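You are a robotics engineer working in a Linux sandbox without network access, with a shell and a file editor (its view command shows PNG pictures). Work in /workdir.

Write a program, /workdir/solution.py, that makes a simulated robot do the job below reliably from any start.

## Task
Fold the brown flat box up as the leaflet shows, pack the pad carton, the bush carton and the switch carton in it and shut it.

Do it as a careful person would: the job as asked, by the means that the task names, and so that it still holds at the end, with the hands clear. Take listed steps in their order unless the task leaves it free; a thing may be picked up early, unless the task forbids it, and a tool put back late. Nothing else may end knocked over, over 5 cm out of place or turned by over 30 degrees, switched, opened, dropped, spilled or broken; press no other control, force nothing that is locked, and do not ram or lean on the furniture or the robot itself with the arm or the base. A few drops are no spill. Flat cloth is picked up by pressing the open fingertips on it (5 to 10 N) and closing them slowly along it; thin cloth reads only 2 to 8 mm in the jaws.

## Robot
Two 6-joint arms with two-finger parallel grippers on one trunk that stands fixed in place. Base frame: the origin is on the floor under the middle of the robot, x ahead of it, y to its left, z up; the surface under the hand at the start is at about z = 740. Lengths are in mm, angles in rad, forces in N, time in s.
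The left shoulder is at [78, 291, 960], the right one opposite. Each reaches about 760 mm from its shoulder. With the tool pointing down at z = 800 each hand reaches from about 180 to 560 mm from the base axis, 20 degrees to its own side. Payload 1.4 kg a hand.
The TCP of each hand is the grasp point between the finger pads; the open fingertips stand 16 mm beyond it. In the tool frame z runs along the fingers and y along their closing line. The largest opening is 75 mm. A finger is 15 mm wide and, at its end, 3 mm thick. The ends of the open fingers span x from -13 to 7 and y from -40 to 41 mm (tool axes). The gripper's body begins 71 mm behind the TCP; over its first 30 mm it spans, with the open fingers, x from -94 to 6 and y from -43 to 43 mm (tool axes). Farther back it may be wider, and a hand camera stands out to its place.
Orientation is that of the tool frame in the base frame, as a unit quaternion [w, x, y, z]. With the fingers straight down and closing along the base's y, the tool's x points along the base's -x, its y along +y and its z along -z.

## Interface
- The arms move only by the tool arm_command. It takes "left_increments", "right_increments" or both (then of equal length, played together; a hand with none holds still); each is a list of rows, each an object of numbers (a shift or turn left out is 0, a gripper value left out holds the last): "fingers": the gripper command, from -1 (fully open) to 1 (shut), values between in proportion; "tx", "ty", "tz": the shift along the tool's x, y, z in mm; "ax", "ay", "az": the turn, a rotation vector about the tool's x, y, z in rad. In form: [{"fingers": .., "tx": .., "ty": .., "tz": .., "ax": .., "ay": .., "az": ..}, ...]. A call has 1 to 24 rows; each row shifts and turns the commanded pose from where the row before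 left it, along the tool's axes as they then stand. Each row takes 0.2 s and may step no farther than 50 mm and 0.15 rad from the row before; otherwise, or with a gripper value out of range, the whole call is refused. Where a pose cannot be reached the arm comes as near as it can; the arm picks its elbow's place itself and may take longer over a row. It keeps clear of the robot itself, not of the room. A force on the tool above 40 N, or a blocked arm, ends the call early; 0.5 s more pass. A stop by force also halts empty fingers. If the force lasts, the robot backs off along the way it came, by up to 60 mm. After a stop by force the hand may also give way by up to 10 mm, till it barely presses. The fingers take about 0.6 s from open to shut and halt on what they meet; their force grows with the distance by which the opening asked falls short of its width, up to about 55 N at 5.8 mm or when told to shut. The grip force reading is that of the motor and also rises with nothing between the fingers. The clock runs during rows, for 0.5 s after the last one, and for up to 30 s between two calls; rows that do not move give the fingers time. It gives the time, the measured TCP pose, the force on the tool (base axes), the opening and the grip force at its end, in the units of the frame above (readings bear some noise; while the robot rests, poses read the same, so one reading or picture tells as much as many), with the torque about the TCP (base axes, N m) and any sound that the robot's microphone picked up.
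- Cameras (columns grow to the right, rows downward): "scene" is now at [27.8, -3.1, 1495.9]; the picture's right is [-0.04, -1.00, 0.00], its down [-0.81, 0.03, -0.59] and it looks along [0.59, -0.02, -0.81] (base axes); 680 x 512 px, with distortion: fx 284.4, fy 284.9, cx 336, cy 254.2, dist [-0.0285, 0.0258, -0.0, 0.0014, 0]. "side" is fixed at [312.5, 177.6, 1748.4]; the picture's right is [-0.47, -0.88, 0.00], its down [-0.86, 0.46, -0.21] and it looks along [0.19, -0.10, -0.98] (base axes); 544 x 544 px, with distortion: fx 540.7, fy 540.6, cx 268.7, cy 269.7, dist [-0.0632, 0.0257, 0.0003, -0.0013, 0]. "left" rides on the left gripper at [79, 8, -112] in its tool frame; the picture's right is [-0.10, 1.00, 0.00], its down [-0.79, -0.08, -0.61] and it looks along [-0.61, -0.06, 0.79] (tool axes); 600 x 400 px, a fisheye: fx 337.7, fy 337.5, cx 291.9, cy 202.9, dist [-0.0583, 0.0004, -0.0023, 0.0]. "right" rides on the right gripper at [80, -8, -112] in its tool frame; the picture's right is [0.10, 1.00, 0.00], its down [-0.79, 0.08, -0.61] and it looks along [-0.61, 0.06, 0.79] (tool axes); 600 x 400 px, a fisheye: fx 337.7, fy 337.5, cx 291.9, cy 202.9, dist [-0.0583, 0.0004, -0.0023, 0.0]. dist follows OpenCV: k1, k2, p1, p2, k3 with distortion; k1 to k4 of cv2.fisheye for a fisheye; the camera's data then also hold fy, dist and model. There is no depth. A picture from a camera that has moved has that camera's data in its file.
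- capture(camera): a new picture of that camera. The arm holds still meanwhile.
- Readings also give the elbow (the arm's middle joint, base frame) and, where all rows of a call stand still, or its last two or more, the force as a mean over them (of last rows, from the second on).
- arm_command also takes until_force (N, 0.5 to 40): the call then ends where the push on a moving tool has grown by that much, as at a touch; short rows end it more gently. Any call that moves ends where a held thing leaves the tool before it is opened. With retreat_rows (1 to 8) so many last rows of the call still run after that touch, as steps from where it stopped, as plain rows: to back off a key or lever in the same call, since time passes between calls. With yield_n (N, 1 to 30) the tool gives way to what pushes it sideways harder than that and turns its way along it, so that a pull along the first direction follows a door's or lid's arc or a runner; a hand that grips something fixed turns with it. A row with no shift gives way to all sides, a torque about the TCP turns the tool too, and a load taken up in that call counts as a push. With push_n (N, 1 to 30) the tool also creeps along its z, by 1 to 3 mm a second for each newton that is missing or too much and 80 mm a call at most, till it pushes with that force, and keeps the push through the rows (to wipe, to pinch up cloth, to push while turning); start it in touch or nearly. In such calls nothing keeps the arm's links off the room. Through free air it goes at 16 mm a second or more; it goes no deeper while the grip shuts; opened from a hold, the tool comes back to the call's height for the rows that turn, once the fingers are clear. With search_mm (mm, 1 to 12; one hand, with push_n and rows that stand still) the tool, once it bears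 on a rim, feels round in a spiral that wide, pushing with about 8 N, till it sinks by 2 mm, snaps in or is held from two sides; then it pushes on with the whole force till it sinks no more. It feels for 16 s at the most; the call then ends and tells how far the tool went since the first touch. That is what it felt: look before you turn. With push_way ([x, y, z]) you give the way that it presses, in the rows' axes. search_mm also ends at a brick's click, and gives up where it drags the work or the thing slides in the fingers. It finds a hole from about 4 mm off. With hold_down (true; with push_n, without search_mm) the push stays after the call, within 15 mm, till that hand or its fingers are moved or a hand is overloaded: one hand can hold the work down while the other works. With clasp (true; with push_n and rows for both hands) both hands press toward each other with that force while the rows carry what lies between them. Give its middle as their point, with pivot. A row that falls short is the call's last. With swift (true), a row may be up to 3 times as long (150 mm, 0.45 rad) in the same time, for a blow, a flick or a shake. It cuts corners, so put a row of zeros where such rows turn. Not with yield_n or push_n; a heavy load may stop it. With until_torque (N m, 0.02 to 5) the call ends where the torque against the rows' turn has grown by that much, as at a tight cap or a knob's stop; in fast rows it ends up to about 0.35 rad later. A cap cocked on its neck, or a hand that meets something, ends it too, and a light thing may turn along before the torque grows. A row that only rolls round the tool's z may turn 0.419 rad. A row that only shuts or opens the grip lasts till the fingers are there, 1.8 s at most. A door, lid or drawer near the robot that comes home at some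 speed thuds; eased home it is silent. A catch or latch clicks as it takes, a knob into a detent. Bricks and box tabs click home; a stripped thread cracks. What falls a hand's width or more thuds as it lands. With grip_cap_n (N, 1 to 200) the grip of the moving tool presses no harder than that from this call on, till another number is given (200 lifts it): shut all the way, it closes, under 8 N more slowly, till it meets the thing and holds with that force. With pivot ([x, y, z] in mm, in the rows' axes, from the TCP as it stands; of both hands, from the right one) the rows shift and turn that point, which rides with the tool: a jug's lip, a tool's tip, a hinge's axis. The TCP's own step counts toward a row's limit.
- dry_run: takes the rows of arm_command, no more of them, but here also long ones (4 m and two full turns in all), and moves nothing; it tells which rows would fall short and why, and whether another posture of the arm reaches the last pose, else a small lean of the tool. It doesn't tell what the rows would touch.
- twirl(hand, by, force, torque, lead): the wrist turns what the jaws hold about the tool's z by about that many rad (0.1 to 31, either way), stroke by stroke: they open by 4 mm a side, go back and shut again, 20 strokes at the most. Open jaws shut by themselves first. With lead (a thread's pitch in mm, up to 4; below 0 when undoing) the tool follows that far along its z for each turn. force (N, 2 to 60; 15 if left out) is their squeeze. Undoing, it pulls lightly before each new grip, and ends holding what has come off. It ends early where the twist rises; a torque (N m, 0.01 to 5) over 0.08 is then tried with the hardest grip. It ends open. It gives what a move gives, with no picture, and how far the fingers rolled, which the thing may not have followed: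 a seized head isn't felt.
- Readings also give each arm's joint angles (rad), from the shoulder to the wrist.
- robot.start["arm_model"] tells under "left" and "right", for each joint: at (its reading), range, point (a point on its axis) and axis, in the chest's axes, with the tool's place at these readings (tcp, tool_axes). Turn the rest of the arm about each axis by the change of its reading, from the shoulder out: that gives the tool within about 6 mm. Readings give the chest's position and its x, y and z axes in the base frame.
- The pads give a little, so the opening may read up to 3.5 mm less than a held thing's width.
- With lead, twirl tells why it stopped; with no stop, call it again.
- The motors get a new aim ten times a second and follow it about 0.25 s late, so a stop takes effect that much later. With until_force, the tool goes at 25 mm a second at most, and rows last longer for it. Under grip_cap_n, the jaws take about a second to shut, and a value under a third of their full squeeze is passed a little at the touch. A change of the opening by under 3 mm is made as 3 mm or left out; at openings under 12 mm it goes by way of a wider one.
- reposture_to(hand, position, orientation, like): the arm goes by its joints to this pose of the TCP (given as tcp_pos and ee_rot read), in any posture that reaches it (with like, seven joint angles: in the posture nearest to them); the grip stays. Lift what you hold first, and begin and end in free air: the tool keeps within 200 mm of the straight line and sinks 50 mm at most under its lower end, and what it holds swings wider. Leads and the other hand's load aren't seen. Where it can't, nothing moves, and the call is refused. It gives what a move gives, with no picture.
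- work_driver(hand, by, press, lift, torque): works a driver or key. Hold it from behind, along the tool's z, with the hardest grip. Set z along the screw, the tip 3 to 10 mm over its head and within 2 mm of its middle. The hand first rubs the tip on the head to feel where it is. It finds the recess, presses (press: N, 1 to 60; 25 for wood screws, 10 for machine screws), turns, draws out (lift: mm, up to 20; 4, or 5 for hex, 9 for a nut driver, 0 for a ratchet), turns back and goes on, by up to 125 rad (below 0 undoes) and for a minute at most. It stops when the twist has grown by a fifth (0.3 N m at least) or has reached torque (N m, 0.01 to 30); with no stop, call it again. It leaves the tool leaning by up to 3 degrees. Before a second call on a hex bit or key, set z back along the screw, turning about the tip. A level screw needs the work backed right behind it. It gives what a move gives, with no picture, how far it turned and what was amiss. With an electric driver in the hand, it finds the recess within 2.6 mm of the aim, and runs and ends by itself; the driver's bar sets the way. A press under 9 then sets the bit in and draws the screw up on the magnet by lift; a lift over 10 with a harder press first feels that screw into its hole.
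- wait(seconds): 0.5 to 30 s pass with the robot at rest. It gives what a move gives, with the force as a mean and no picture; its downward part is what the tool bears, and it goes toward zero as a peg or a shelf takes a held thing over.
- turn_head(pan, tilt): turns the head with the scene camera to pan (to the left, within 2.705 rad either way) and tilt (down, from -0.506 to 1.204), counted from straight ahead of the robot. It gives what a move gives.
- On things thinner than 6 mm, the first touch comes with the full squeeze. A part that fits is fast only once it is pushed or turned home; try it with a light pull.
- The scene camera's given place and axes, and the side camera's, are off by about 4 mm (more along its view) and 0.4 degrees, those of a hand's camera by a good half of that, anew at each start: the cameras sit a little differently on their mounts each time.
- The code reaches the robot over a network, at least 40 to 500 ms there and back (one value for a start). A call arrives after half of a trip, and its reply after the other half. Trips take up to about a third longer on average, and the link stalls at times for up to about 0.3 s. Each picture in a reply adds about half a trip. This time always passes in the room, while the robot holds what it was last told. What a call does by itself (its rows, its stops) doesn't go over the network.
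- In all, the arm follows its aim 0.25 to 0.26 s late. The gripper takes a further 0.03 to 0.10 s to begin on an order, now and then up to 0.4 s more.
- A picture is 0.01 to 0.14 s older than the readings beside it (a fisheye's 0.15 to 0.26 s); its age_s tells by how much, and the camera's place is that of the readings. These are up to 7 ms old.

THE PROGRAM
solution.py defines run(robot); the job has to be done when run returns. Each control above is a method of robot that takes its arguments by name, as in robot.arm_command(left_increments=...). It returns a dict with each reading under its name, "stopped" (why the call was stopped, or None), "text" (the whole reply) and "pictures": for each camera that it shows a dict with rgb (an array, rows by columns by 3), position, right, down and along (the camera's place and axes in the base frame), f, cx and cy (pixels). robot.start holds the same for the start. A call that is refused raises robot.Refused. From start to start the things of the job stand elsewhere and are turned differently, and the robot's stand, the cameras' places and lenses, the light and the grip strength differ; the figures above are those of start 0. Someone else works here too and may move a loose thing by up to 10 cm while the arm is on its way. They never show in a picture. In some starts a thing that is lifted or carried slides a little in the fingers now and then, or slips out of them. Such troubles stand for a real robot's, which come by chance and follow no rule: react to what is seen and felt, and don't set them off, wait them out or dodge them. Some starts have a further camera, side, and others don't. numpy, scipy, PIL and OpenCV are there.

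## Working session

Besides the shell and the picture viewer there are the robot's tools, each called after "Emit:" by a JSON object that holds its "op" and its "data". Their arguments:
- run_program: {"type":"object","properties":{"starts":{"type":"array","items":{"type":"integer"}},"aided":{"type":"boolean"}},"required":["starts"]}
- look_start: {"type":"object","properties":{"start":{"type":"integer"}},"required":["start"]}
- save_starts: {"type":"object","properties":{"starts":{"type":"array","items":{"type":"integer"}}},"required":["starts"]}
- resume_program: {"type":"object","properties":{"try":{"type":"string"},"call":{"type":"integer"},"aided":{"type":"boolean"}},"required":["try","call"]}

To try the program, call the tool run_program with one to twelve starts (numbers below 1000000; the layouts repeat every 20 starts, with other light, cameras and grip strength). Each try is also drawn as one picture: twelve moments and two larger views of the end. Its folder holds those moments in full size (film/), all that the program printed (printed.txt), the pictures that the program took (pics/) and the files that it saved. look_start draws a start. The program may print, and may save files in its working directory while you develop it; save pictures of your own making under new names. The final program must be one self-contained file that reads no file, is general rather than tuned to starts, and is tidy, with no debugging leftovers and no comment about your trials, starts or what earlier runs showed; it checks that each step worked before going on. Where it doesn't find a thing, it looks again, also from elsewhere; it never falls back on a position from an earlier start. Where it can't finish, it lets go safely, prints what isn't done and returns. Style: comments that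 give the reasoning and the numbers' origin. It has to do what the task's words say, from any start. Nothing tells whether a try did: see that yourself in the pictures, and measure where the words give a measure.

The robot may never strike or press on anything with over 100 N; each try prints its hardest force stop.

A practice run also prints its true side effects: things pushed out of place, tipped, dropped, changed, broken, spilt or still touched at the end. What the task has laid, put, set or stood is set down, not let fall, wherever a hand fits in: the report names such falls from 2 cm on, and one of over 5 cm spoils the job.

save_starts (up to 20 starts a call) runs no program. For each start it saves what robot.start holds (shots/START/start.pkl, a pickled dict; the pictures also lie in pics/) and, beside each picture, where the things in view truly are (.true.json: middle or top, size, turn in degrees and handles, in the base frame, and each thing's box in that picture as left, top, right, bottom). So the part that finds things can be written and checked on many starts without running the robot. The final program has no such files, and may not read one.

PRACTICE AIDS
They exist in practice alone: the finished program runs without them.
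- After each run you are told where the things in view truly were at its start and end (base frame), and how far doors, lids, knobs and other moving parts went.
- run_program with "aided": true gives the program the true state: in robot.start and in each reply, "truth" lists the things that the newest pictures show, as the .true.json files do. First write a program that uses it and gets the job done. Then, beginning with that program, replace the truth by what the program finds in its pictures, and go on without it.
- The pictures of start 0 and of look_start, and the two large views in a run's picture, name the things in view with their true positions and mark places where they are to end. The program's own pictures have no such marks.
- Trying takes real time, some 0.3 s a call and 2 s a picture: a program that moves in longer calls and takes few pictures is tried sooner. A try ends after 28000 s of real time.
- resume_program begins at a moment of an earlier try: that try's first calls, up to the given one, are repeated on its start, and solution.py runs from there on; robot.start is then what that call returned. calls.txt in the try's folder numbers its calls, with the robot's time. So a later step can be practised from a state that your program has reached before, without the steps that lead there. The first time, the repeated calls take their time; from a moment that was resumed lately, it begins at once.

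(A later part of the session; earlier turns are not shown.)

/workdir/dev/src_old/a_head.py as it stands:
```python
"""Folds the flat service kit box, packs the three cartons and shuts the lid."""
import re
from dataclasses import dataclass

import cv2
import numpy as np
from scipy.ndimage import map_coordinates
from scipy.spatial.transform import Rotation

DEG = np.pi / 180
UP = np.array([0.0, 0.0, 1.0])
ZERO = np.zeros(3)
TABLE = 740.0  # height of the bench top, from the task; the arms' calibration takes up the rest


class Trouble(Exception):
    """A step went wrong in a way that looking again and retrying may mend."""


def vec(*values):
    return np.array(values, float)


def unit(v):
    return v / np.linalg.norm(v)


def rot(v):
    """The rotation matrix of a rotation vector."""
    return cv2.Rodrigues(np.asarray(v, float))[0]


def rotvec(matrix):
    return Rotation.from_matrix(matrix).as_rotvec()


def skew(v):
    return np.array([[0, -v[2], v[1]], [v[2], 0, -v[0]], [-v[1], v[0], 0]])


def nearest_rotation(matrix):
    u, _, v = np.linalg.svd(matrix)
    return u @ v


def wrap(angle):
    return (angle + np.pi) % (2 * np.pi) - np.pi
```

```bash
cd /workdir; cat src/a_head.py src/b_camera.py src/c_box.py
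```

```text
"""Folds the flat service kit box, packs the three cartons and shuts the lid."""
import itertools
import re
from dataclasses import dataclass, replace

import cv2
import numpy as np
from scipy.ndimage import map_coordinates
from scipy.spatial.transform import Rotation

DEG = np.pi / 180
UP = np.array([0.0, 0.0, 1.0])
AHEAD = np.array([1.0, 0.0, 0.0])
ZERO = np.zeros(3)
TABLE = 740.0  # height of the bench top, from the task; the arms' calibration takes up the rest


class Trouble(Exception):
    """A step went wrong in a way that looking again and retrying may mend."""


def vec(*values):
    return np.array(values, float)


def unit(v):
    return v / np.linalg.norm(v)


def lean(way, toward, angle):
    """A way turned by so many degrees toward another that is square to it."""
    return way * np.cos(angle * DEG) + toward * np.sin(angle * DEG)


def rot(v):
    """The rotation matrix of a rotation vector."""
    return cv2.Rodrigues(np.asarray(v, float))[0]


def rotvec(matrix):
    return Rotation.from_matrix(matrix).as_rotvec()


def skew(v):
    return np.array([[0, -v[2], v[1]], [v[2], 0, -v[0]], [-v[1], v[0], 0]])


def nearest_rotation(matrix):
    u, _, v = np.linalg.svd(matrix)
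    return u @ v


def wrap(angle):
    return (angle + np.pi) % (2 * np.pi) - np.pi


# ---------------------------------------------------------------- pictures

class Picture:
    """One picture with its lens and its camera's place."""

    def __init__(self, data):
        self.rgb = np.asarray(data["rgb"])
        self.position = vec(*data["position"])
        self.axes = nearest_rotation(np.array([data["right"], data["down"], data["along"]], float).T)
        self.focal = vec(data["f"], data.get("fy", data["f"]))
        self.centre = vec(data["cx"], data["cy"])
        self.dist = vec(*data.get("dist", [0] * 5))
        self.fisheye = data.get("model") == "fisheye"
        colour = cv2.GaussianBlur(self.rgb.astype("f4"), (0, 0), 0.8)
        self.light = colour.mean(-1)
        # Red minus blue over the sum: about 0.17 higher on card than on the bench, in light or shade.
        self.brown = (colour[..., 0] - colour[..., 2]) / (colour.sum(-1) + 10)
        # The black hands hide things. Dark lines under 5 px are only the card's own cut edges.
        dark = (self.light < 0.45 * np.percentile(self.light, 85)).astype("u1")
        dark = cv2.morphologyEx(dark, cv2.MORPH_OPEN, np.ones((5, 5)))
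        self.hidden = cv2.dilate(dark, np.ones((7, 7)))

    def project(self, points):
        x, y, z = np.moveaxis((points - self.position) @ self.axes, -1, 0)
        k = self.dist
        if self.fisheye:
            r = np.hypot(x, y) + 1e-9
            t = np.minimum(np.arctan2(r, z), 1.5)
            gain = t * np.polyval([k[3], k[2], k[1], k[0], 1], t * t) / r
            u, v = x * gain, y * gain
        else:
            z = np.maximum(z, 0.4 * np.hypot(x, y) + 1e-9)
            x, y = x / z, y / z
            r2 = x * x + y * y
            gain = np.polyval([k[4], k[1], k[0], 1], r2)
            u = x * gain + 2 * k[2] * x * y + k[3] * (r2 + 2 * x * x)
            v = y * gain + 2 * k[3] * x * y + k[2] * (r2 + 2 * y * y)
        return np.stack([u, v], -1) * self.focal + self.centre

    @staticmethod
    def sample(image, pixels, outside=np.nan, order=1):
        return map_coordinates(image, [pixels[..., 1], pixels[..., 0]], order=order, cval=outside)

    def shows(self, pixels):
        return self.sample(self.hidden, pixels, 1, 0) == 0

    def contrast(self, pixels, normals):
        """The steepest change of light or colour across each pixel's edge, within 1.5 px of it."""
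        line = pixels[:, None] + normals[:, None] * np.arange(-2.5, 3)[None, :, None]
        light, brown = np.log(self.sample(self.light, line) + 5), self.sample(self.brown, line)
        change = np.abs(light[:, 2:] - light[:, :-2]) + 2.5 * np.abs(brown[:, 2:] - brown[:, :-2])
        return np.nan_to_num((change * (0.7, 1, 1, 0.7)).max(1))

    def finger_end(self, near):
        """The pixel of a black finger's end, which points up in its hand's pictures, or None."""
        corner = np.round(near).astype(int) - 18
        patch = self.light[corner[1]:corner[1] + 40, corner[0]:corner[0] + 37]
        patch = cv2.resize(patch, None, fx=4, fy=4, interpolation=cv2.INTER_CUBIC)
        finger, behind = np.percentile(patch[-20:], 10), np.median(patch[:40])
        _, labels = cv2.connectedComponents((patch < (finger + behind) / 2).astype("u1"))
        rows, columns = np.nonzero(labels == labels[-1, patch[-1].argmin()])
        if behind < 1.6 * finger or rows.min() < 4 or np.ptp(columns[rows < rows.min() + 16]) > 48:
            return None
        return corner + (vec(columns[rows < rows.min() + 8].mean(), rows.min()) - 1.5) / 4


# ---------------------------------------------------------------- the box

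def both_halves(half):
    return half + [(-x, y) for x, y in half[::-1]]


def box_panels():
    """name: (parent, a point on the crease, the crease's axis, outline, all as the blank lies flat).

    Box axes: origin under the middle of the base, y toward the lid, z up. The sizes are the
    blank's, measured in rectified pictures. A positive turn about the axis folds a panel inward.
    """
    panels = {
        "base": (None, None, None, both_halves([(101.5, -71.5), (101.5, 71.5)])),
        "front": ("base", (0, -71.5), (-1, 0), both_halves([(101.5, -122.5), (101.5, -71.5)])),
        "top": ("front", (0, -122.5), (-1, 0), both_halves([(99, -129.8), (99, -122.5)])),
        "inner": ("top", (0, -129.8), (-1, 0), both_halves([(95, -177.5), (98.5, -129.8)])),
        "back": ("base", (0, 71.5), (1, 0), both_halves([(100.5, 71.5), (100.5, 122.5)])),
        "lid": ("back", (0, 122.5), (1, 0), both_halves([(97, 122.5), (97, 255.5)])),
        "flap": ("lid", (0, 255.5), (1, 0), both_halves([(92, 255.5), (80, 298)])),
    }
    side = np.array([(101.5, -68), (152.4, -68), (152.4, 68), (101.5, 68)])
    ear = np.array([(103.5, 68), (150.5, 68), (150.5, 109), (140, 127), (103.5, 127)])
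    wing = np.array([(97, 129), (107, 132), (116, 139), (126, 151), (140, 177), (140, 232), (97, 249)])
    for sx in (1, -1):
        panels["side", sx] = ("base", (101.5 * sx, 0), (0, -sx), side * (sx, 1))
        panels["wing", sx] = ("lid", (97 * sx, 0), (0, -sx), wing * (sx, 1))
        for sy in (1, -1):
            panels["ear", sx, sy] = (("side", sx), (0, 68 * sy), (sy, 0), ear * (sx, sy))
    return panels


CARD = 3.0
PANELS = box_panels()
NAMES = list(PANELS)
CREASES = NAMES[1:]
TABS = [np.array([(38, -177.5), (42, -180), (70, -180), (74, -177.5)]) * (sx, 1) for sx in (1, -1)]


def lineage(name):
    return [] if name == "base" else [name] + lineage(PANELS[name][0])


def anticlockwise(outline):
    outline = np.array(outline, float)
    return outline if cv2.contourArea(outline.astype("f4"), True) > 0 else outline[::-1]


OUTLINES = [(name, anticlockwise(PANELS[name][3])) for name in NAMES]
OUTLINES += [("inner", anticlockwise(tab)) for tab in TABS]


def edge_samples(step=4.0):
    """Points along all outlines, with the way along the edge, the way out and the panel's number."""
    rows = []
    for name, outline in OUTLINES:
        for a, b in zip(outline, np.roll(outline, -1, 0)):
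            length = np.linalg.norm(b - a)
            along = (b - a) / length
            for s in np.linspace(3, length - 3, int(length / step)) if length > 9 else []:
                rows.append([*(a + s * along), 0, *along, 0, along[1], -along[0], 0, NAMES.index(name)])
    rows = np.array(rows)
    return rows[:, :3], rows[:, 3:6], rows[:, 6:9], rows[:, 9].astype(int)


EDGE_AT, EDGE_ALONG, EDGE_OUT, EDGE_PANEL = edge_samples()
MOVED_BY = np.array([[crease in lineage(name) for crease in CREASES] for name in NAMES])


class Shape:
    """The box at one place, with one set of crease angles."""

    def __init__(self, values):
        self.origin = vec(values[0], values[1], TABLE)
        self.axes = rot(UP * values[2])
        self.frames = {"base": (self.origin + UP * CARD / 2, self.axes)}
        self.hinges = []
        for name, angle in zip(CREASES, values[3:]):
            parent, point, axis, _ = PANELS[name]
            shift, axes = self.frames[parent]
            point, axis = vec(*point, 0), vec(*axis, 0)
            turn = rot(axis * angle)
            self.frames[name] = (shift + axes @ (point - turn @ point), axes @ turn)
            self.hinges.append((shift + axes @ point, axes @ axis))

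    def panels(self):
        """The corners of each panel in the room."""
        return [self.frames[name][0] + outline @ self.frames[name][1][:, :2].T for name, outline in OUTLINES]

    def edges(self):
        """The edge samples in the room: place on the card's middle plane, along, out, face normal."""
        shift = np.array([self.frames[name][0] for name in NAMES])[EDGE_PANEL]
        axes = np.array([self.frames[name][1] for name in NAMES])[EDGE_PANEL]
        at, along, out = (np.einsum("nij,nj->ni", axes, v) for v in (EDGE_AT, EDGE_ALONG, EDGE_OUT))
        return shift + at, along, out, axes[:, :, 2]

    def covers(self, eye, points, margin=0.0):
        """For each point, the share of the way from the eye at which card is first met (or inf)."""
        first = np.full(len(points), np.inf)
        for name, outline in OUTLINES:
            shift, axes = self.frames[name]
            start, ways = (eye - shift) @ axes, (points - eye) @ axes
            sides = np.roll(outline, -1, 0) - outline
            normals = np.c_[sides[:, 1], -sides[:, 0]] / np.linalg.norm(sides, axis=1)[:, None]
            limits = np.r_[(normals * outline).sum(1) + margin, CARD / 2 + margin, CARD / 2 + margin]
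            normals = np.vstack([np.c_[normals, np.zeros(len(normals))], UP, -UP])
            rate = ways @ normals.T + 1e-12
            share = (limits - normals @ start) / rate
            enter = np.where(rate < 0, share, 0).max(1)
            leave = np.where(rate > 0, share, np.inf).min(1)
            first = np.where(enter < leave, np.minimum(first, enter), first)
        return first

    def motion(self, points, panels, gradient):
        """How gradient . point changes with the box's place and its crease angles."""
        columns = [gradient[:, 0], gradient[:, 1], np.cross(points - self.origin, gradient)[:, 2]]
        for k, (point, axis) in enumerate(self.hinges):
            columns.append(np.cross(points - point, gradient) @ axis * MOVED_BY[panels, k])
        return np.stack(columns, 1)


def image_normals(picture, points, along):
    pixels = picture.project(points)
    tangent = picture.project(points + along) - pixels
    length = np.linalg.norm(tangent, axis=1, keepdims=True) + 1e-9
    return pixels, tangent[:, ::-1] * (1, -1) / length


def pixel_gradient(picture, points, normals):
    """Pixels across the edge for each millimetre that its point moves."""
    pixels = picture.project(points)
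    return np.stack([((picture.project(points + e) - pixels) * normals).sum(1) for e in np.eye(3)], 1)


def silhouette(shape, picture):
    """The edge samples where card should stand against something else, and the way out there."""
    at, along, out, face = shape.edges()
    across = np.cross(along, at - picture.position)
    across /= np.linalg.norm(across, axis=1, keepdims=True) + 1e-9
    found = []
    for sign in (1, -1):
        way = sign * across
        # Of the cut edge's two rims, the one farther out in the picture makes the outline.
        rim = at + face * np.sign((face * way).sum(1))[:, None] * CARD / 2
        clear = (out * way).sum(1) > -0.15
        for gap in (0.8, 4.0):
            clear[clear] = np.isinf(shape.covers(picture.position, (rim + gap * way)[clear]))
        found.append((rim[clear], along[clear], way[clear], EDGE_PANEL[clear]))
    rim, along, way, panels = (np.concatenate(part) for part in zip(*found))
    pixels, normals = image_normals(picture, rim, along)
    normals *= np.sign(((picture.project(rim + way) - pixels) * normals).sum(1))[:, None]
    return rim, panels, pixels, normals


def find_edges(picture, pixels, normals, reach):
    """Searches across each expected edge for the step from card to bench. Gives found, offset."""
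    offsets = np.arange(-reach.max() - 3, reach.max() + 3.1, 0.5)
    line = pixels[:, None] + normals[:, None] * offsets[None, :, None]
    brown = np.where(picture.shows(line), picture.sample(picture.brown, line), np.nan)
    step = np.nan_to_num(brown[:, :-6] - brown[:, 6:], nan=-1)
    offsets = offsets[3:-3]
    nearness = np.abs(offsets) / reach[:, None]
    best = np.where(nearness < 1, step * (1 - 0.3 * nearness), -1).argmax(1).clip(1, len(offsets) - 2)
    before, peak, after = (step[np.arange(len(best)), best + k] for k in (-1, 0, 1))
    found = (peak > 0.04) & (before > 0) & (after > 0) & (peak >= np.maximum(before, after))
    fine = 0.25 * (before - after) / np.minimum(before - 2 * peak + after, -1e-6)
    return found, offsets[best] + fine.clip(-0.5, 0.5)
```

```bash
cd /workdir; cat src/d_belief.py
```

```text
# ---------------------------------------------------------------- what is known

# The spread of each arm's errors before it has seen anything (the task gives some millimetres and
# 2 to 6 degrees in all): joint zeros, camera mount, sag per N m, the arm's foot, joint gains.
ARM_SPREAD = np.r_[[0.04] * 6, [3.5] * 3, [0.005] * 3, [0.02] * 4, [10] * 3, [0.05] * 3, [0.03] * 6]
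HEAD_SPREAD = vec(5, 5, 8, 0.01, 0.01, 0.01)
# What these errors leave unexplained from one picture to the next (play in the gears).
PLAY = vec(0.8, 0.8, 0.8, 0.004, 0.004, 0.004)
BOX = slice(0, 3 + len(CREASES))
HEAD = slice(BOX.stop, BOX.stop + 6)
ARMS = {"left": slice(HEAD.stop, HEAD.stop + len(ARM_SPREAD))}
ARMS["right"] = slice(ARMS["left"].stop, ARMS["left"].stop + len(ARM_SPREAD))


class Belief:
    """A Kalman filter over the box's place and creases and the errors of the head and the arms.

    The box is the one gauge that all cameras see, so each picture of it both finds the box and
    tells where the hand that took it truly is.
    """

    def __init__(self):
        spread = np.r_[10, 10, 0.05, [0.003] * len(CREASES), HEAD_SPREAD, ARM_SPREAD, ARM_SPREAD]
        self.mean = np.zeros(len(spread))
        self.cov = np.diag(spread ** 2)

    def shape(self):
        return Shape(self.mean[BOX])

    def angle(self, crease):
        return self.mean[3 + CREASES.index(crease)] / DEG

    def expect(self, crease, angle, spread):
        """After a fold: the crease should now stand at this angle, give or take spread (degrees)."""
        k = 3 + CREASES.index(crease)
        self.cov[k, :] = self.cov[:, k] = 0
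        self.mean[k], self.cov[k, k] = angle * DEG, (spread * DEG) ** 2

    def shaken(self, shift, turn):
        """The box may have slid by about so many millimetres and degrees."""
        self.cov[:3, :3] += np.diag(vec(shift, shift, turn * DEG) ** 2)

    def put(self, place):
        """The box was found anew, to within a cell and a step of find_box's search."""
        self.cov[:3, :] = self.cov[:, :3] = 0
        self.mean[:3] = place
        self.shaken(10, 3)

    def scan(self, picture, ranges):
        """Tries creases at all angles of their ranges and takes those whose edges show best.

        Unlike observe, this also sees card that stands in front of card.
        """
        values, best = self.mean[BOX].copy(), (-np.inf, None)
        creases = [CREASES.index(crease) for crease in ranges]
        moved = MOVED_BY[EDGE_PANEL][:, creases].any(1)
        for angles in itertools.product(*ranges.values()):
            values[np.add(creases, 3)] = np.multiply(angles, DEG)
            shape = Shape(values)
            at, along, out, _ = (part[moved] for part in shape.edges())
            free = np.isinf(shape.covers(picture.position, at + out))
            pixels, normals = image_normals(picture, at[free], along[free])
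            seen = picture.shows(pixels)
            # Plain card shows a contrast under 0.08, an edge one of 0.3 or more.
            contrast = picture.contrast(pixels[seen], normals[seen])
            best = max(best, ((np.tanh(contrast / 0.3) - 0.4).sum(), angles))
        for crease, angle in zip(ranges, best[1]):
            self.expect(crease, angle, 4)

    def measure(self, block, jacobian, values, spread):
        """Takes in that jacobian times a block of the state gives these values."""
        gain = self.cov[:, block] @ jacobian.T
        gain = gain @ np.linalg.inv(jacobian @ gain[block] + np.eye(len(values)) * spread ** 2)
        self.mean = self.mean + gain @ (values - jacobian @ self.mean[block])
        self.cov = self.cov - gain @ jacobian @ self.cov[block]

    def observe(self, picture, block, errors, pivot):
        """Fits the box's outline in a picture and corrects the picture's camera.

        errors maps the state's block to the camera's shift and turn about pivot. Gives the
        number of outline samples that fit, and of those that should have been seen.
        """
        size = len(self.mean)
        to_camera = np.c_[np.zeros((6, size)), np.eye(6)]
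        to_camera[:, block] = errors
        prior = np.r_[self.mean, np.zeros(6)]
        cov = np.diag(np.r_[np.zeros(size), PLAY ** 2])
        cov[:size, :size] = self.cov
        information = np.linalg.inv(cov)
        position, axes = picture.position, picture.axes

        def place_camera(state):
            error = to_camera @ state
            picture.position = pivot + error[:3] + rot(error[3:]) @ (position - pivot)
            picture.axes = rot(error[3:]) @ axes
            return pivot + error[:3]

        state, posterior = prior, information
        for limit in (45, 30, 18, 10, 6, 4, 3):
            centre, shape = place_camera(state), Shape(state[BOX])
            points, panels, pixels, normals = silhouette(shape, picture)
            gradient = pixel_gradient(picture, points, normals)
            jacobian = -np.c_[gradient, np.cross(points - centre, gradient)] @ to_camera
            jacobian[:, BOX] = shape.motion(points, panels, gradient)
            seen = picture.shows(pixels) & picture.shows(pixels + 3 * normals)
            if seen.sum() < 10:
                break
            doubt = np.sqrt(((jacobian @ cov) * jacobian).sum(1))
            reach = np.minimum(3 * doubt + 3, limit)
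            found, offset = find_edges(picture, pixels, normals, reach)
            jacobian, offset, width = jacobian[found], offset[found], np.maximum(reach[found] / 4, 1)
            change = np.zeros(len(state))
            for _ in range(4):
                # Neighbouring samples share their errors, so each counts as if 1.5 px or more off.
                weight = (1 + ((offset - jacobian @ change) / width) ** 2) ** -2 / (1.5 * width) ** 2
                posterior = information + jacobian.T @ (jacobian * weight[:, None])
                pull = jacobian.T @ (weight * offset) + information @ (prior - state)
                change = np.linalg.solve(posterior, pull)
            state = state + change
        else:
            good = int((np.abs(offset - jacobian @ change) < 1.2).sum())
            if good >= max(15, 0.4 * seen.sum()):
                place_camera(state)
                self.mean, self.cov = state[:size], np.linalg.inv(posterior)[:size, :size]
                return good, int(seen.sum())
        place_camera(prior)
        return 0, int(seen.sum())
```

```bash
cd /workdir; cat src/e_arm.py src/f_find.py
```

```text
# ---------------------------------------------------------------- the arms

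JOINTS = [0, 1, 3, 4, 5, 6]  # the third of the seven readings is not a joint of this arm
# From the force read against the lag behind the command: each joint's stiffness (N m a rad), and
# the lag that its friction leaves (rad).
STIFFNESS = vec(70, 75, 75, 10, 10, 10)
FRICTION_LAG = vec(4, 9, 9, 9, 5, 7) / 1000
FLEX = 0.1  # under load the links bend by a further tenth of the joints' lag, which no reading shows
MID_POSTURE = vec(0.7, 0.6, 1.6, 0.9, 1.57, 0)
TIP = vec(0, 0, 15)  # the end of the shut fingers, in the tool's axes
FINGER_ENDS = np.array([(6.4, 39, 14.6), (6.4, -39, 14.6)])  # the open ends as the camera sees them
ROW_TIME = 0.2
FAST = 230.0  # mm a second: just under a row's limit


@dataclass
class Step:
    """Bring the tool's point to at, with these axes, this opening and this force on the work."""
    at: np.ndarray
    axes: np.ndarray
    point: np.ndarray = None
    opening: float = None
    force: np.ndarray = None
    speed: float = 150.0


class Arm:
    """One arm: its kinematics, its true place, and the rows that take it along a path."""

    def __init__(self, start, name, belief):
        self.name, self.belief = name, belief
        self.side = 1 if name == "left" else -1
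        model = start["arm_model"][name]
        chest, axes = vec(*start["chest position"]), np.array(start["chest axes"]).T
        self.zero, self.limits = np.array(model["at"])[JOINTS], np.array(model["range"])[JOINTS]
        self.points = np.array(model["point"])[JOINTS] @ axes.T + chest
        self.joint_axes = np.array([unit(axes @ model["axis"][j]) for j in JOINTS])
        self.tool = axes @ model["tcp"] + chest, nearest_rotation(axes @ np.array(model["tool_axes"]).T)
        self.foot = self.points[0]
        self.read(start)
        self.restart()

    def read(self, reply):
        self.joints = np.array(reply[self.name + "_joint angles"])[JOINTS]
        w, x, y, z = reply[self.name + "_ee_rot"]
        self.reading = vec(*reply[self.name + "_tcp_pos"]), Rotation.from_quat([x, y, z, w]).as_matrix()
        self.opening = reply[self.name + "_opening"]
        self.felt = vec(*reply[self.name + "_ft_force"])

    def restart(self):
        """At the start and after a stop, the commanded pose is the measured one."""
        self.command, self.commanded_joints = self.reading, self.joints
        self.goal_joints = self.joints
        self.force, self.lead, self.heading = ZERO, np.zeros(6), np.zeros(6)

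    def chain(self, joints):
        """The tool's place and axes, a point on each joint's axis, and the tool's Jacobian."""
        turn, shift, points, axes = np.eye(3), ZERO, [], []
        for point, axis, angle in zip(self.points, self.joint_axes, joints - self.zero):
            points.append(turn @ point + shift)
            axes.append(turn @ axis)
            local = rot(axis * angle)
            shift, turn = shift + turn @ (point - local @ point), turn @ local
        at, points, axes = turn @ self.tool[0] + shift, np.array(points), np.array(axes)
        return at, turn @ self.tool[1], points, np.vstack([np.cross(axes, at - points).T, axes.T])

    def solve(self, at, axes, joints=None):
        """Joints for a pose, and how far they stay from their limits (below 0: out of reach)."""
        if joints is None:
            bearing = np.arctan2(at[1] - self.foot[1], at[0] - self.foot[0])
            joints = np.r_[bearing * self.joint_axes[0, 2], MID_POSTURE[1:]]
        scale = vec(1, 1, 1, 200, 200, 200)
        for _ in range(60):
            now, now_axes, _, jacobian = self.chain(joints)
            error = np.r_[at - now, cv2.Rodrigues(axes @ now_axes.T)[0].ravel()] * scale
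            if np.abs(error).max() < 0.02:
                return joints, min((joints - self.limits[:, 0]).min(), (self.limits[:, 1] - joints).min())
            jacobian = jacobian * scale[:, None]
            change = np.linalg.solve(jacobian.T @ jacobian + 25 * np.eye(6), jacobian.T @ error)
            joints = joints + change * min(1, 0.4 / np.abs(change).max())
        return joints, -1.0

    def errors(self, joints, camera=False):
        """How the tool (or its camera) is shifted and turned by each error of ARM_SPREAD."""
        at, axes, points, jacobian = self.chain(joints)
        # Rough link masses (kg) are enough: the fitted sag of each joint scales its torque.
        loads = [(2, (points[1] + points[2]) / 2, 1.5), (3, (points[2] + points[3]) / 2, 1.0),
                 (4, points[4], 0.5), (5, points[5], 0.4), (6, at + axes @ (-35, 0, -100), 0.7)]
        torque = np.zeros(6)
        for count, centre, mass in loads:
            moments = np.cross(centre - points[:count], -UP * 9.81 * mass / 1000)
            torque[:count] += (moments * jacobian[3:, :count].T).sum(1)
        foot = np.eye(6)
        foot[:3, 3:] = -skew(at - self.foot)
        return np.hstack([jacobian, np.kron(np.eye(2), axes) * camera, (jacobian * torque)[:, 1:5],
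                          foot, jacobian * (joints - MID_POSTURE)])

    def error(self, joints):
        return self.errors(joints) @ self.belief.mean[ARMS[self.name]]

    def see_fingers(self, picture):
        """The open fingers' ends in the hand's own picture show how its camera sits on its mount."""
        at, axes = self.reading
        ends = at + FINGER_ENDS @ axes.T
        expected = picture.project(ends)
        found = [picture.finger_end(pixel) for pixel in expected]
        if self.opening > 74 and all(pixel is not None for pixel in found):
            points = ends.repeat(2, 0)
            gradient = pixel_gradient(picture, points, np.tile(np.eye(2), (2, 1)))
            mount = self.errors(self.joints, camera=True) - self.errors(self.joints)
            jacobian = -np.c_[gradient, np.cross(points - at, gradient)] @ mount
            self.belief.measure(ARMS[self.name], jacobian, (found - expected).ravel(), 1.0)

    def pose(self):
        """Where the tool truly is."""
        error = self.error(self.joints) - FLEX * self.chain(self.joints)[3] @ self.lead
        return self.reading[0] + error[:3], rot(error[3:]) @ self.reading[1]

    def goal(self):
        """Where the tool should truly be by now."""
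        (at, axes), error = self.chain(self.goal_joints)[:2], self.error(self.goal_joints)
        return at + error[:3], rot(error[3:]) @ axes

    def where(self, point=TIP):
        at, axes = self.pose()
        return at + axes @ point

    def give(self, way, point=TIP):
        """How many millimetres the tool's point gives along a way for each newton along it."""
        _, axes, _, jacobian = self.chain(self.joints)
        return ((np.r_[way, np.cross(axes @ point, way)] @ jacobian) ** 2 / STIFFNESS).sum() / 1000

    def margin(self, at, axes, point=TIP):
        """How far the joints stay from their limits (rad) with the tool's point at this place."""
        error = self.error(self.goal_joints)
        return self.solve(at - axes @ point - error[:3], rot(-error[3:]) @ axes)[1]

    def away(self, at):
        return unit((at - self.foot) * (1, 1, 0))

    def easy_axes(self, at, tilt=0.0, roll=0.0):
        """The hand tilted away from the arm's foot, and rolled so that its camera goes outward."""
        camera = rot(-UP * self.side * roll * DEG) @ -self.away(at)
        return rot(np.cross(self.away(at), UP) * tilt * DEG) @ hand_axes(-UP, camera)

    def off(self, step, shift, **changes):
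        """A step through free air, shifted from another. It tilts outward if its reach needs it."""
        at, point = step.at + shift, TIP if step.point is None else step.point
        tilted = (rot(np.cross(self.away(at), UP) * tilt * DEG) @ step.axes for tilt in range(0, 60, 4))
        axes = next((axes for axes in tilted if self.margin(at, axes, point) > 0.15), step.axes)
        return replace(step, **{"at": at, "axes": axes, "force": None, "speed": FAST, **changes})

    def joints_for(self, at, axes):
        """The joint readings at which the tool truly has this pose."""
        error = self.error(self.solve(at, axes, self.goal_joints)[0])
        joints, margin = self.solve(at - error[:3], rot(-error[3:]) @ axes, self.goal_joints)
        if margin < 0.01:
            raise Trouble(f"the {self.name} arm cannot reach {at.round()}")
        return joints

    def rows_to(self, joints, opening):
        """Rows that take the command to these joints, within a row's 50 mm and 0.15 rad."""
        at, axes = self.chain(joints)[:2]
        count = 1 + int(max(np.linalg.norm(at - self.command[0]) / 47,
                            np.linalg.norm(rotvec(self.command[1].T @ axes)) / 0.14))
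        rows = []
        for between in np.linspace(self.commanded_joints, joints, count + 1)[1:]:
            at, axes = self.chain(between)[:2]
            move = np.r_[self.command[1].T @ (at - self.command[0]), rotvec(self.command[1].T @ axes)]
            rows.append(dict(zip(("tx", "ty", "tz", "ax", "ay", "az"), move.tolist())))
            if opening is not None:
                rows[-1]["fingers"] = float(np.clip(1 - opening / 37.5, -1, 1))
            self.command = at, axes
        self.commanded_joints = joints
        return rows

    def plan(self, step):
        """Rows for one step. The command leads the path by what force and friction will bend."""
        self.step = step
        point = TIP if step.point is None else step.point
        force = ZERO if step.force is None else step.force
        start, start_axes = self.goal()
        start, start_force = start + start_axes @ point, self.force
        turn = rotvec(start_axes.T @ step.axes)
        stride = step.speed * ROW_TIME
        count = max(1, np.linalg.norm(step.at - start) / stride, np.linalg.norm(turn) / 0.1,
                    np.linalg.norm(force - start_force) / max(2, stride / 4))
        rows = []
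        for share in np.linspace(0, 1, int(np.ceil(count - 0.05)) + 1)[1:]:
            axes = start_axes @ rot(turn * share)
            joints = self.joints_for(start + (step.at - start) * share - axes @ point, axes)
            self.force = start_force + (force - start_force) * share
            wrench = np.r_[self.force, np.cross(axes @ point, self.force)] / 1000
            lead = self.chain(joints)[3].T @ wrench / STIFFNESS
            # Friction opposes a joint's motion, or the growing load on one that stands still.
            loading = np.where(np.abs(lead) > np.abs(self.lead), lead - self.lead, 0)
            moving = joints - self.goal_joints
            drive = np.where(np.abs(moving) > 0.002, moving, moving + loading)
            self.heading = np.clip(self.heading + drive / 0.002, -1, 1)
            self.goal_joints, self.lead = joints, lead
            rows += self.rows_to(joints + (1 + FLEX) * lead + FRICTION_LAG * self.heading, step.opening)
        return rows


def hand_axes(along, camera, pitch=0.0):
    """Tool axes with the fingers along one way and the camera to another, then pitched toward it."""
    z = unit(along)
    x = unit(camera - z * (z @ camera))
    return np.array([x, np.cross(z, x), z]).T @ rot(vec(0, pitch * DEG, 0))


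# ---------------------------------------------------------------- finding things on the bench

class View:
    """A picture laid onto a level plane, in colours relative to the bench's own.

    Row i, column j shows the place corner + step * (i, j).
    """

    def __init__(self, picture, height, corner=(60.0, -720.0), shape=(180, 360), step=4.0):
        self.eye, self.height, self.corner, self.step = picture.position, height, vec(*corner), step
        self.places = self.corner + step * np.moveaxis(np.indices(shape), 0, -1)
        pixels = picture.project(np.dstack([self.places, np.full(shape, height)])).astype("f4")
        rgb = cv2.remap(picture.rgb, pixels, None, cv2.INTER_LINEAR).astype("f4")
        # Of the bright part of the view, the bench is the widest stretch and less brown than card.
        light, brown = rgb.mean(-1), (rgb[..., 0] - rgb[..., 2]) / (rgb.sum(-1) + 10)
        bright = light > 0.65 * np.percentile(light, 90)
        rgb /= np.median(rgb[bright & (brown < np.percentile(brown[bright], 20) + 0.04)], 0)
        self.light = rgb.mean(-1)
        self.red, self.green, self.blue = np.moveaxis(rgb, -1, 0) / (rgb.sum(-1) + 0.05)
        brown = self.red - self.blue
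        self.card = (brown > 0.08) & (brown < 0.35) & (self.light > 0.5)
        self.bench = (np.abs(brown) < 0.05) & (self.light > 0.6)

    def cells(self, points):
        """Where points of the room appear, as OpenCV's column and row in sixteenths."""
        rays = points - self.eye
        places = self.eye[:2] + rays[:, :2] * (self.height - self.eye[2]) / rays[:, 2:]
        return ((places - self.corner)[:, ::-1] / self.step * 16).round().astype("i4")

    def mask(self, solids):
        mask = np.zeros(self.light.shape, "u1")
        for corners in solids:
            cv2.fillConvexPoly(mask, cv2.convexHull(self.cells(corners)), 1, shift=4)
        return mask

    def match(self, evidence, solids, band):
        """The shift at which solids cover most evidence and a band of mm around them least."""
        mask = self.mask(solids)
        around = cv2.dilate(mask, np.ones((1 + 2 * int(band / self.step),) * 2))
        column, row, width, height = cv2.boundingRect(around)
        template = (2.0 * mask - around)[row:row + height, column:column + width].astype("f4")
        evidence = np.pad(evidence, ((height // 2,) * 2, (width // 2,) * 2)).astype("f4")
        score = cv2.matchTemplate(evidence, template, cv2.TM_CCORR) / np.abs(template).sum()
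        best = np.unravel_index(score.argmax(), score.shape)
        return score[best], (vec(*best) - (row + height // 2, column + width // 2)) * self.step


def find_box(picture, angles):
    """The place and turn of the box, folded to these angles, and the share of it that matches."""
    view = View(picture, TABLE + CARD)
    evidence = view.card * 1.0 - view.bench
    middle, found = view.places.mean((0, 1)), []
    for yaw in np.arange(0, 360, 3) * DEG:
        score, shift = view.match(evidence, Shape(np.r_[middle, yaw, angles]).panels(), 16)
        found.append((score, *(middle + shift), yaw))
    return vec(*max(found)[1:]), max(found)[0]


def find_bench_edge(picture):
    """The x from which on the bench is seen. The robot's own table hides any edge nearer than 190."""
    view = View(picture, TABLE)
    top = cv2.morphologyEx((view.bench | view.card).astype("u1"), cv2.MORPH_OPEN, np.ones((15, 1)))
    ahead = np.abs(view.places[0, :, 1]) < 450
    return float(np.median(view.places[top.argmax(0), 0, 0][ahead]))


# Length, width and height, measured in rectified pictures like the blank.
CARTONS = {"pad": (74, 54, 17), "bush": (60, 32, 20), "switch": (64, 30, 22)}


def carton_evidence(view, name):
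    """From 1 where the view has this carton's colour to -1 where it has another; 0 on black."""
    if name == "bush":
        level = view.green - view.blue - np.abs(view.red - view.green) / 2 - 0.085  # yellow, not brown
    elif name == "switch":
        level = view.blue - view.red - 0.07
    else:
        # White is told from the grey bench by the light nearby, as shade falls on both alike.
        window = (1 + 2 * int(70 / view.step),) * 2
        weight = (view.bench & (view.light < 1.12)) + 1e-3 * (view.light > 0.6) + 1e-6
        nearby = np.minimum(cv2.blur(view.light * weight, window) / cv2.blur(weight, window), 1.08)
        level = np.minimum(view.light / nearby - 1.1, 0.11 - np.abs(view.red - view.blue))
    evidence = np.clip(level / 0.04, -1, 1) * ((level > 0) | (view.light > 0.45))
    # A patch longer than any carton is the leaflet or an arm. Print leaves gaps of up to 14 mm.
    _, labels, boxes, _ = cv2.connectedComponentsWithStats((evidence > 0.3).astype("u1"))
    evidence[(boxes[labels, 2:4].max(-1) * view.step > 125) & (labels > 0)] = -1
    return cv2.morphologyEx(evidence, cv2.MORPH_CLOSE, np.ones((1 + 2 * int(7 / view.step),) * 2))


def find_carton(picture, name, near=None, floor=TABLE):
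    """A carton's place and turn, anywhere on the bench or within 130 mm of near; else None."""
    size = vec(*CARTONS[name])
    window = ((110.0, -680.0), (220, 454), 3.0) if near is None else (near[:2] - 130, (174, 174), 1.5)
    view = View(picture, floor + size[2], *window)
    evidence = carton_evidence(view, name)
    # The white carton's shaded sides are as grey as the bench, so only its top counts.
    levels = (1,) if name == "pad" else (0, 1)
    corners = np.array([(x, y, z) for x in (-0.5, 0.5) for y in (-0.5, 0.5) for z in levels]) * size

    def solid(place):
        return [corners @ rot(UP * place[2]).T + (*place[:2], floor)]

    middle, found = view.places.mean((0, 1)), []
    for yaw in np.arange(0, 180, 10) * DEG:
        score, shift = view.match(evidence, solid([*middle, yaw]), 15)
        found.append((score, *(middle + shift), yaw))
    place = vec(*max(found)[1:])
    for stride in (4, 4, 2, 2, 1, 1):
        for way in np.diag([1, 1, 2 * DEG]) * stride:
            place = max((place, place - way, place + way),
                        key=lambda trial: (view.mask(solid(trial)) * evidence).sum())
    global SC; SC=max(found)[0]
    return place if max(found)[0] > 0.7 else None
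```

```bash
cd /workdir; cat src/g_cell.py src/h_moves.py
```

```text
# ---------------------------------------------------------------- the robot as a whole

PARKED = vec(300, 420, 950)  # the left hand's place out of the head's view of the box
WIDE = vec(180, 540, 1000)  # and out of its view of the whole bench


class Cell:
    """The robot's controls, with both arms and the belief kept up to date.

    The blank lies with its lid to the right or to the left. All moves are written for the right
    and mirrored for the left: front is the arm at the box's front wall, back the one at its lid.
    """

    def __init__(self, robot):
        self.robot, self.belief = robot, Belief()
        self.left, self.right = (Arm(robot.start, name, self.belief) for name in ("left", "right"))
        self.arms = (self.left, self.right)
        self.mirror, self.bench_edge, self.clicks = 1, None, 0

    @property
    def front(self):
        return self.arms[::self.mirror][0]

    @property
    def back(self):
        return self.arms[::self.mirror][1]

    def other(self, arm):
        return self.right if arm is self.left else self.left

    def way(self, x, y, z=0.0):
        """A way in the box's axes, in the room."""
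        return rot(UP * self.belief.mean[2]) @ vec(x, y, z)

    def at(self, x, y, z=0.0):
        """A point in the box's axes, in the room."""
        return vec(*self.belief.mean[:2], TABLE) + self.way(x, y, z)

    def place(self, x, y=0.0, turn=0.0):
        """A place for the box, mirrored. Unturned, it lies straight across the bench."""
        return vec(x, y * self.mirror, (90 + self.mirror * (90 + turn)) * DEG)

    def read(self, reply):
        for arm in self.arms:
            arm.read(reply)
        self.clicks += reply["text"].count("click")

    def move(self, paths, tries=6, **options):
        """Takes each arm along its steps, two arms step for step together."""
        before = [dict(vars(arm)) for arm in paths]
        rows, ends = {arm: [] for arm in paths}, []
        try:
            for steps in zip(*paths.values()):
                for arm, step in zip(paths, steps):
                    rows[arm] += arm.plan(step)
                ends.append(max(map(len, rows.values())))
                for some in rows.values():
                    some += [{}] * (ends[-1] - len(some))
        except Trouble:
            for arm, state in zip(paths, before):
                vars(arm).update(state)
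            raise
        for first in range(0, ends[-1], 24):
            chunk = {arm.name + "_increments": rows[arm][first:first + 24] for arm in paths}
            reply = self.robot.arm_command(**chunk, **options)
            self.read(reply)
            if not reply["stopped"] and "out of reach" not in reply["text"]:
                continue
            pressing = {arm: [arm.step] for arm in self.arms if arm not in paths and arm.force.any()}
            for arm in self.arms:
                arm.restart()
            # Card that slides between the fingers passes for a thing lost: press on and carry on.
            row = re.search(r"row (\d+).*held thing left", reply["stopped"] or "")
            if not row or not tries:
                raise Trouble(reply["stopped"] or "out of reach")
            if pressing:
                self.move(pressing, tries - 1)
            done = np.searchsorted(ends, first + int(row[1]))
            return self.move({arm: steps[done:] for arm, steps in paths.items()}, tries - 1, **options)

    def go(self, arm, *steps, **options):
        self.move({arm: steps}, **options)

    def pause(self, seconds):
        self.read(self.robot.wait(seconds=seconds))

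    def grip(self, arm, step, force, least):
        """Shuts the fingers at this step, and checks that at least so many mm lie between them."""
        self.go(arm, *[replace(step, opening=0)] * 4, grip_cap_n=force)
        if arm.opening < least:
            raise Trouble(f"the {arm.name} hand shut on nothing")

    def park(self, *arms, at=PARKED, opening=None):
        self.move({arm: [Step(at * (1, arm.side, 1), hand_axes(-UP, -arm.away(at * (1, arm.side, 1))),
                              opening=opening, speed=FAST)] for arm in arms or self.arms})

    def back_off(self):
        """Eases both hands where they are, lets go, draws them out along their fingers and parks."""
        for arm in self.arms:
            at, axes = arm.pose()
            here, opening = Step(at, axes, ZERO, speed=60), min(arm.opening + 20, 75)
            out = arm.off(here, -60 * axes[:, 2], speed=100)
            self.go(arm, here, *[replace(here, opening=opening)] * 2, out,
                    arm.off(out, UP * max(0, PARKED[2] - out.at[2])))
        self.park()

    def picture(self, camera):
        return Picture(self.robot.capture(camera=camera)["pictures"][camera])

    def fit(self, picture, arm=None):
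        """Fits the box in a picture from the head or a hand, and tells whether it was there."""
        if arm is None:
            view = HEAD, np.kron(np.eye(2), picture.axes), picture.position
        else:
            arm.see_fingers(picture)
            view = ARMS[arm.name], arm.errors(arm.joints, camera=True), arm.reading[0]
        return self.belief.observe(picture, *view)[0] > 0

    def look(self, arm):
        """Checks the box's place from this hand. Someone may have moved it meanwhile."""
        self.belief.shaken(3, 1)
        if not (self.fit(self.picture(arm.name), arm) or self.fit(self.picture("scene"))):
            raise Trouble("the box is not where it was")

    def survey(self, *scans):
        """Finds the box with the head, wherever it lies, and scans creases whose angles are in doubt."""
        self.belief.shaken(4, 1)
        picture = self.picture("scene")
        raw = picture.position, picture.axes
        if not self.fit(picture):
            place, share = find_box(picture, self.belief.mean[BOX][3:])
            if share < 0.5:
                raise Trouble("the box is not in view")
            self.belief.put(place)
            picture.position, picture.axes = raw
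            self.fit(picture)
        if scans:
            for ranges in scans:
                self.belief.scan(picture, ranges)
            picture.position, picture.axes = raw
            self.fit(picture)
        return picture


# ---------------------------------------------------------------- ways of working the card
#
# A crease bends like a spring up to 17 degrees and yields under a steady torque from there on.
# Let go, it keeps about 0.6 of what it was bent beyond those 17, and 5 to 8 degrees more if it was
# held for ten seconds. So a panel that is to stand square has to be folded almost flat.

YIELD_TORQUE = 100.0  # N mm, for a side or the front wall


def springback(top):
    """The angle at which a crease comes to rest after it was folded to top."""
    return 0.585 * (top - 17)


class Crease:
    """One of the base's creases, seen from its end. Angles: 0 lies flat outward, 90 is upright."""

    def __init__(self, cell, x, y, out):
        self.cell, self.spot, self.outward = cell, (x, y, CARD / 2), out

    @property
    def hinge(self):
        return self.cell.at(*self.spot)

    def way(self, angle=0.0):
        return lean(self.cell.way(*self.outward), UP, angle)

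    def plane(self, out, up):
        return self.way() * out + UP * up

    def at(self, radius, angle):
        """A point on the panel's outer face."""
        return self.hinge + radius * self.way(angle) - CARD / 2 * self.way(angle + 90)

    def polar(self, point):
        """The radius and the panel's angle at which its outer face touches a point."""
        out, up = (point - self.hinge) @ self.way(), (point - self.hinge)[2]
        radius = np.hypot(out, up)
        return radius, (np.arctan2(up, out) / DEG + 90) % 360 - 90 + CARD / 2 / radius / DEG

    def hand(self, slant, camera=-AHEAD, pitch=0.0):
        """Tool axes that close across the crease, the hand leaning outward by slant."""
        return hand_axes(self.way(270 - slant), camera - self.way() * (self.way() @ camera), pitch)

    def fingertip(self, axes, opening, outer=True):
        """The inner edge of the outer or the inner finger's end, in the tool's axes."""
        return TIP + (0, np.sign(axes[:, 1] @ self.way()) * (1 if outer else -1) * opening / 2, 0)


class Sweep:
    """Leads a fingertip round a crease.

    The arm gives by several mm a newton, so what the tip lags tells how much force was missing,
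    and that is added for the next step.
    """

    def __init__(self, cell, arm, crease, axes, point, extra):
        self.cell, self.arm, self.crease, self.axes, self.point = cell, arm, crease, axes, point
        self.extra = vec(extra, 0)  # along the arc and along the crease

    def step(self, at, force=None, speed=120, opening=None):
        return Step(at, self.axes, self.point, opening, force, speed)

    def reached(self):
        return self.crease.polar(self.arm.where(self.point))

    def to(self, angle, at, force, gain):
        ways = np.array([self.crease.way(angle + 90), np.cross(UP, self.crease.way())])
        self.cell.go(self.arm, self.step(at, force + self.extra @ ways))
        lag = ways @ (at - self.arm.where(self.point))
        self.extra = self.extra + gain * lag / [self.arm.give(way, self.point) for way in ways]
        return lag[0]


class Hold:
    """A hand that hovers over the card, and then presses it onto the bench with its fingertips."""

    def __init__(self, cell, arm, spot, axes, opening):
        self.cell, self.arm, self.spot = cell, arm, spot
        self.pose = Step(ZERO, axes, lowest_corner(axes, 0) * (1, 0, 1), opening)
        cell.go(arm, arm.off(self.step(), -90 * axes[:, 2]), self.step(8))

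    def step(self, height=0.0, **changes):
        return replace(self.pose, at=self.cell.at(*self.spot, CARD + height), **changes)

    def press(self, force, sideways=ZERO):
        self.cell.go(self.arm, self.step(speed=30), self.step(force=sideways - UP * force, speed=60))

    def leave(self):
        self.cell.go(self.arm, self.step(speed=60), self.step(15, speed=60),
                     self.arm.off(self.step(), -90 * self.pose.axes[:, 2]))


def stance(cell, heading, pitch):
    """Axes of an upright hand whose camera is so many degrees round from straight ahead."""
    return hand_axes(-UP, rot(UP * cell.mirror * heading * DEG) @ AHEAD, pitch)


def lowest_corner(axes, opening):
    corners = np.array([(x, y * (opening / 2 + wall), 16)
                        for x in (-5, 7) for wall in (0, 2.5) for y in (1, -1)])
    return corners[(corners @ axes[2]).argmin()]


def touch_bench(cell, arm, step, opening):
    """Sets a fingertip on the bench, whose height is known, and so corrects the arm's own."""
    cell.go(arm, replace(step, at=step.at + UP * 4, speed=40),
            replace(step, at=step.at - UP * 2, force=-UP * 2, speed=20))
    corner, errors = lowest_corner(step.axes, opening), arm.errors(arm.joints)
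    row = (errors[:3] - skew(arm.pose()[1] @ corner) @ errors[3:])[2:]
    height = arm.where(corner)[2] - TABLE + 0.05 * arm.felt[2]
    cell.belief.measure(ARMS[arm.name], row, row @ cell.belief.mean[ARMS[arm.name]] - height, 0.4)


def flick(cell, crease, axes, opening, width, push, angles, hold):
    """Lifts a flat panel, which no finger gets under, by the friction of a pad on its cut edge.

    The fingertip slides along the bench against the edge, pushes toward the crease and takes the
    edge up through the angles. It leaves the panel sprung back to a gap that a finger fits in.
    """
    arm, out = cell.front, crease.way()
    corner = lowest_corner(axes, opening)
    point = crease.fingertip(axes, opening) + (corner[0] if abs(axes[2, 0]) > 0.05 else 1, 0, 1)
    sweep = Sweep(cell, arm, crease, axes, point, 1)

    def edge(beyond=0.0, height=0.0):
        return crease.at(width + beyond, 0) + UP * ((point - corner) @ axes[2] + height)

    cell.go(arm, arm.off(sweep.step(edge(6), opening=opening), UP * 70), sweep.step(edge(6, 12)))
    cell.look(arm)
    touch_bench(cell, arm, sweep.step(edge(5)), opening)
    hold.press(17, out * max(push - 4, 0) / 2)
    cell.go(arm, sweep.step(edge(), -out * 5 - UP * 3, 20), sweep.step(edge(0, -2), -out * 4 - UP * 5, 20),
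            sweep.step(edge(), -out * push - UP * 2, 20))
    for angle in angles:
        lift = YIELD_TORQUE * min(angle / 17, 1) / width
        force = lift * crease.way(angle + 90) - push * crease.way(angle)
        for _ in range(3):
            if sweep.to(angle, crease.at(width, angle), force, (0.8, 0.4)) < (7, 3)[angle == angles[-1]]:
                break
    # Let go at once, the edge would snap off the pad. So it is led back down as the push eases.
    rest = springback(angles[-1]) - 1
    half = (angles[-1] + rest) / 2
    force = 0.7 * (YIELD_TORQUE / width * crease.way(half + 90) - push * crease.way(half))
    cell.go(arm, sweep.step(crease.at(width, half), force, 200),
            sweep.step(crease.at(width, rest), -0.3 * push * crease.way(rest), 200),
            sweep.step(crease.at(width + 8, rest), speed=60))
    return point, rest


def roll_over(cell, arm, name, root, out, along, radius, top, seconds, pitches=(0,)):
    """Takes an ear or a wing between the fingers and folds it to top by rolling the hand.

    root is the point of the crease that the fingertips are level with, out the way from there into
    the flat panel and along the way on along the crease, toward the hand.
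    """
    def frame():
        shift, axes = cell.belief.shape().frames[PANELS[name][0]]
        return shift + axes @ vec(*root, 0), axes @ vec(*out, 0), axes @ vec(*along, 0), axes[:, 2]

    def step(angle, opening, back=0.0, roll=None, speed=100):
        axes = hand_axes(-crease, side * lean(flat, inward, angle if roll is None else roll), pitch)
        return Step(centre + radius * lean(flat, inward, angle) + back * crease, axes, TIP, opening, None, speed)

    centre, flat, crease, inward = frame()
    start = cell.belief.angle(name)
    # The wrist may not roll all the way. It then starts part way round and the shutting jaws
    # bring the panel there.
    choices = []
    for side, pitch in itertools.product((1, -1), pitches):
        angles = list(itertools.takewhile(lambda angle: arm.margin(step(angle, 0).at, step(angle, 0).axes) > 0.14,
                                          range(top, int(start) - 10, -8)))
        if angles:
            choices.append((max(angles[-1], start, 0) + abs(pitch) / 2, max(angles[-1], start), side, pitch))
    if not choices:
        raise Trouble(f"the {arm.name} hand cannot roll over {name}")
    _, first, side, pitch = min(choices)
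    middle, opening = (start + first) / 2, min(75, 46 + 0.7 * (first - start))
    cell.go(arm, arm.off(step(middle, opening, roll=first), crease * 70))
    cell.look(arm)
    centre, flat, crease, inward = frame()
    cell.go(arm, step(middle, opening, roll=first, speed=80), step(first, 30, speed=40), *[step(first, 16)] * 2)
    cell.grip(arm, step(first, 0), 200, 1)
    cell.go(arm, *[step(angle, 0) for angle in np.linspace(first, top, 14)[1:]])
    cell.pause(seconds)
    held, rest = arm.opening > 1, springback(top) + 2
    cell.go(arm, *[step(angle, 0) for angle in np.linspace(top, rest, 6)[1:]], *[step(rest, 30)] * 2,
            step(rest, 30, 30), arm.off(step(rest, 30), crease * 70))
    cell.belief.expect(name, 90, 3)
    cell.belief.shaken(4, 1)
    if not held:
        raise Trouble(f"{name} slipped out of the fingers")


def drag_spots(cell, goal):
    """For each arm a spot on the flat ends of the blank that it can press all the way to the goal."""
    def fits(arm, spot):
        ends = [drag_step(arm, place, spot).at for place in (cell.belief.mean[:3], goal)]
        return all(at[0] > max(cell.bench_edge + 15, 250) and 240 < np.linalg.norm((at - arm.foot)[:2]) < 530
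                   for at in ends)

    # Far apart, the two fingers turn the blank best.
    lines = {cell.front: (-155, -100, -40), cell.back: (275, 225, 170)}
    spots = {arm: next((spot[::-1] for spot in itertools.product(ys, (0, 40, -40, 70, -70))
                        if fits(arm, spot[::-1])), None) for arm, ys in lines.items()}
    return {arm: spot for arm, spot in spots.items() if spot}


def drag_step(arm, place, spot, shift=ZERO, **changes):
    at = vec(*place[:2], TABLE + CARD) + rot(UP * place[2]) @ vec(*spot, 0)
    tilt = np.clip((np.linalg.norm((at - arm.foot)[:2]) - 430) / 4.3, 0, 30)  # upright, it reaches 485 mm
    return Step(at + shift, arm.easy_axes(at, tilt, 30), **changes)


def drag(cell, goal):
    """Slides the blank under both hands' fingertips. Their pads grip it better than the bench does."""
    spots, press = drag_spots(cell, goal), -9 * UP
    if not spots:
        raise Trouble("the blank is out of reach")

    def each(steps):
        cell.move({arm: steps(arm) for arm in spots})

    def step(arm, share, shift=ZERO, **changes):
        return drag_step(arm, start + change * share, spots[arm], shift, **changes)

    start, change = cell.belief.mean[:3].copy(), 0
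    each(lambda arm: [step(arm, 0, UP * 100, opening=0, speed=FAST)])
    cell.look(next(iter(spots)))
    start = cell.belief.mean[:3].copy()
    change = np.r_[goal[:2] - start[:2], wrap(goal[2] - start[2])]
    each(lambda arm: [step(arm, 0, UP * 12), step(arm, 0, speed=30), step(arm, 0, force=press, speed=60)])
    landed = {arm: (arm.where() - step(arm, 0).at) * (1, 1, 0) for arm in spots}
    count = 1 + int(max(np.linalg.norm(step(arm, 1).at - step(arm, 0).at) for arm in spots) / 12)

    def pull(arm, share):
        """Too little for the bench's friction of 0.45, so that the blank never runs past its goal."""
        return 0.35 * 9 * unit(step(arm, share).at - step(arm, share - 1 / count).at + 1e-6)

    each(lambda arm: [step(arm, share, landed[arm], force=press + pull(arm, share), speed=70)
                      for share in np.arange(1, count + 1) / count])
    pulls = {arm: pull(arm, 1) for arm in spots}
    for _ in range(4):
        short = {arm: (step(arm, 1, landed[arm]).at - arm.where()) * (1, 1, 0) for arm in spots}
        if max(map(np.linalg.norm, short.values())) < 4:
            break
        pulls = {arm: pulls[arm] + short[arm] / 8 for arm in spots}  # the arms give 8 mm a newton
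        each(lambda arm: [step(arm, 1, landed[arm], force=press + pulls[arm], speed=20)])
    end = {arm: (arm.where() - step(arm, 1).at) * (1, 1, 0) for arm in spots}
    each(lambda arm: [step(arm, 1, end[arm], force=press), step(arm, 1, end[arm], speed=60),
                      step(arm, 1, end[arm] + UP * 15, speed=60), step(arm, 1, UP * 130)])
    cell.belief.mean[:3] = start + change
    cell.belief.shaken(10, 3)


def lies_at(cell, goal, shift, turn):
    place = cell.belief.mean[:3]
    return np.linalg.norm(place[:2] - goal[:2]) < shift and abs(wrap(place[2] - goal[2])) < turn * DEG


def bring(cell, goal):
    """Drags the blank till it lies within 10 mm and 3 degrees of the goal."""
    for _ in range(4):
        if lies_at(cell, goal, 10, 3):
            return
        drag(cell, goal)
        if not all([cell.fit(cell.picture(arm.name), arm) for arm in cell.arms]):
            cell.park()
            cell.survey()
    if not lies_at(cell, goal, 15, 5):
        raise Trouble("the blank does not follow the fingers")
```

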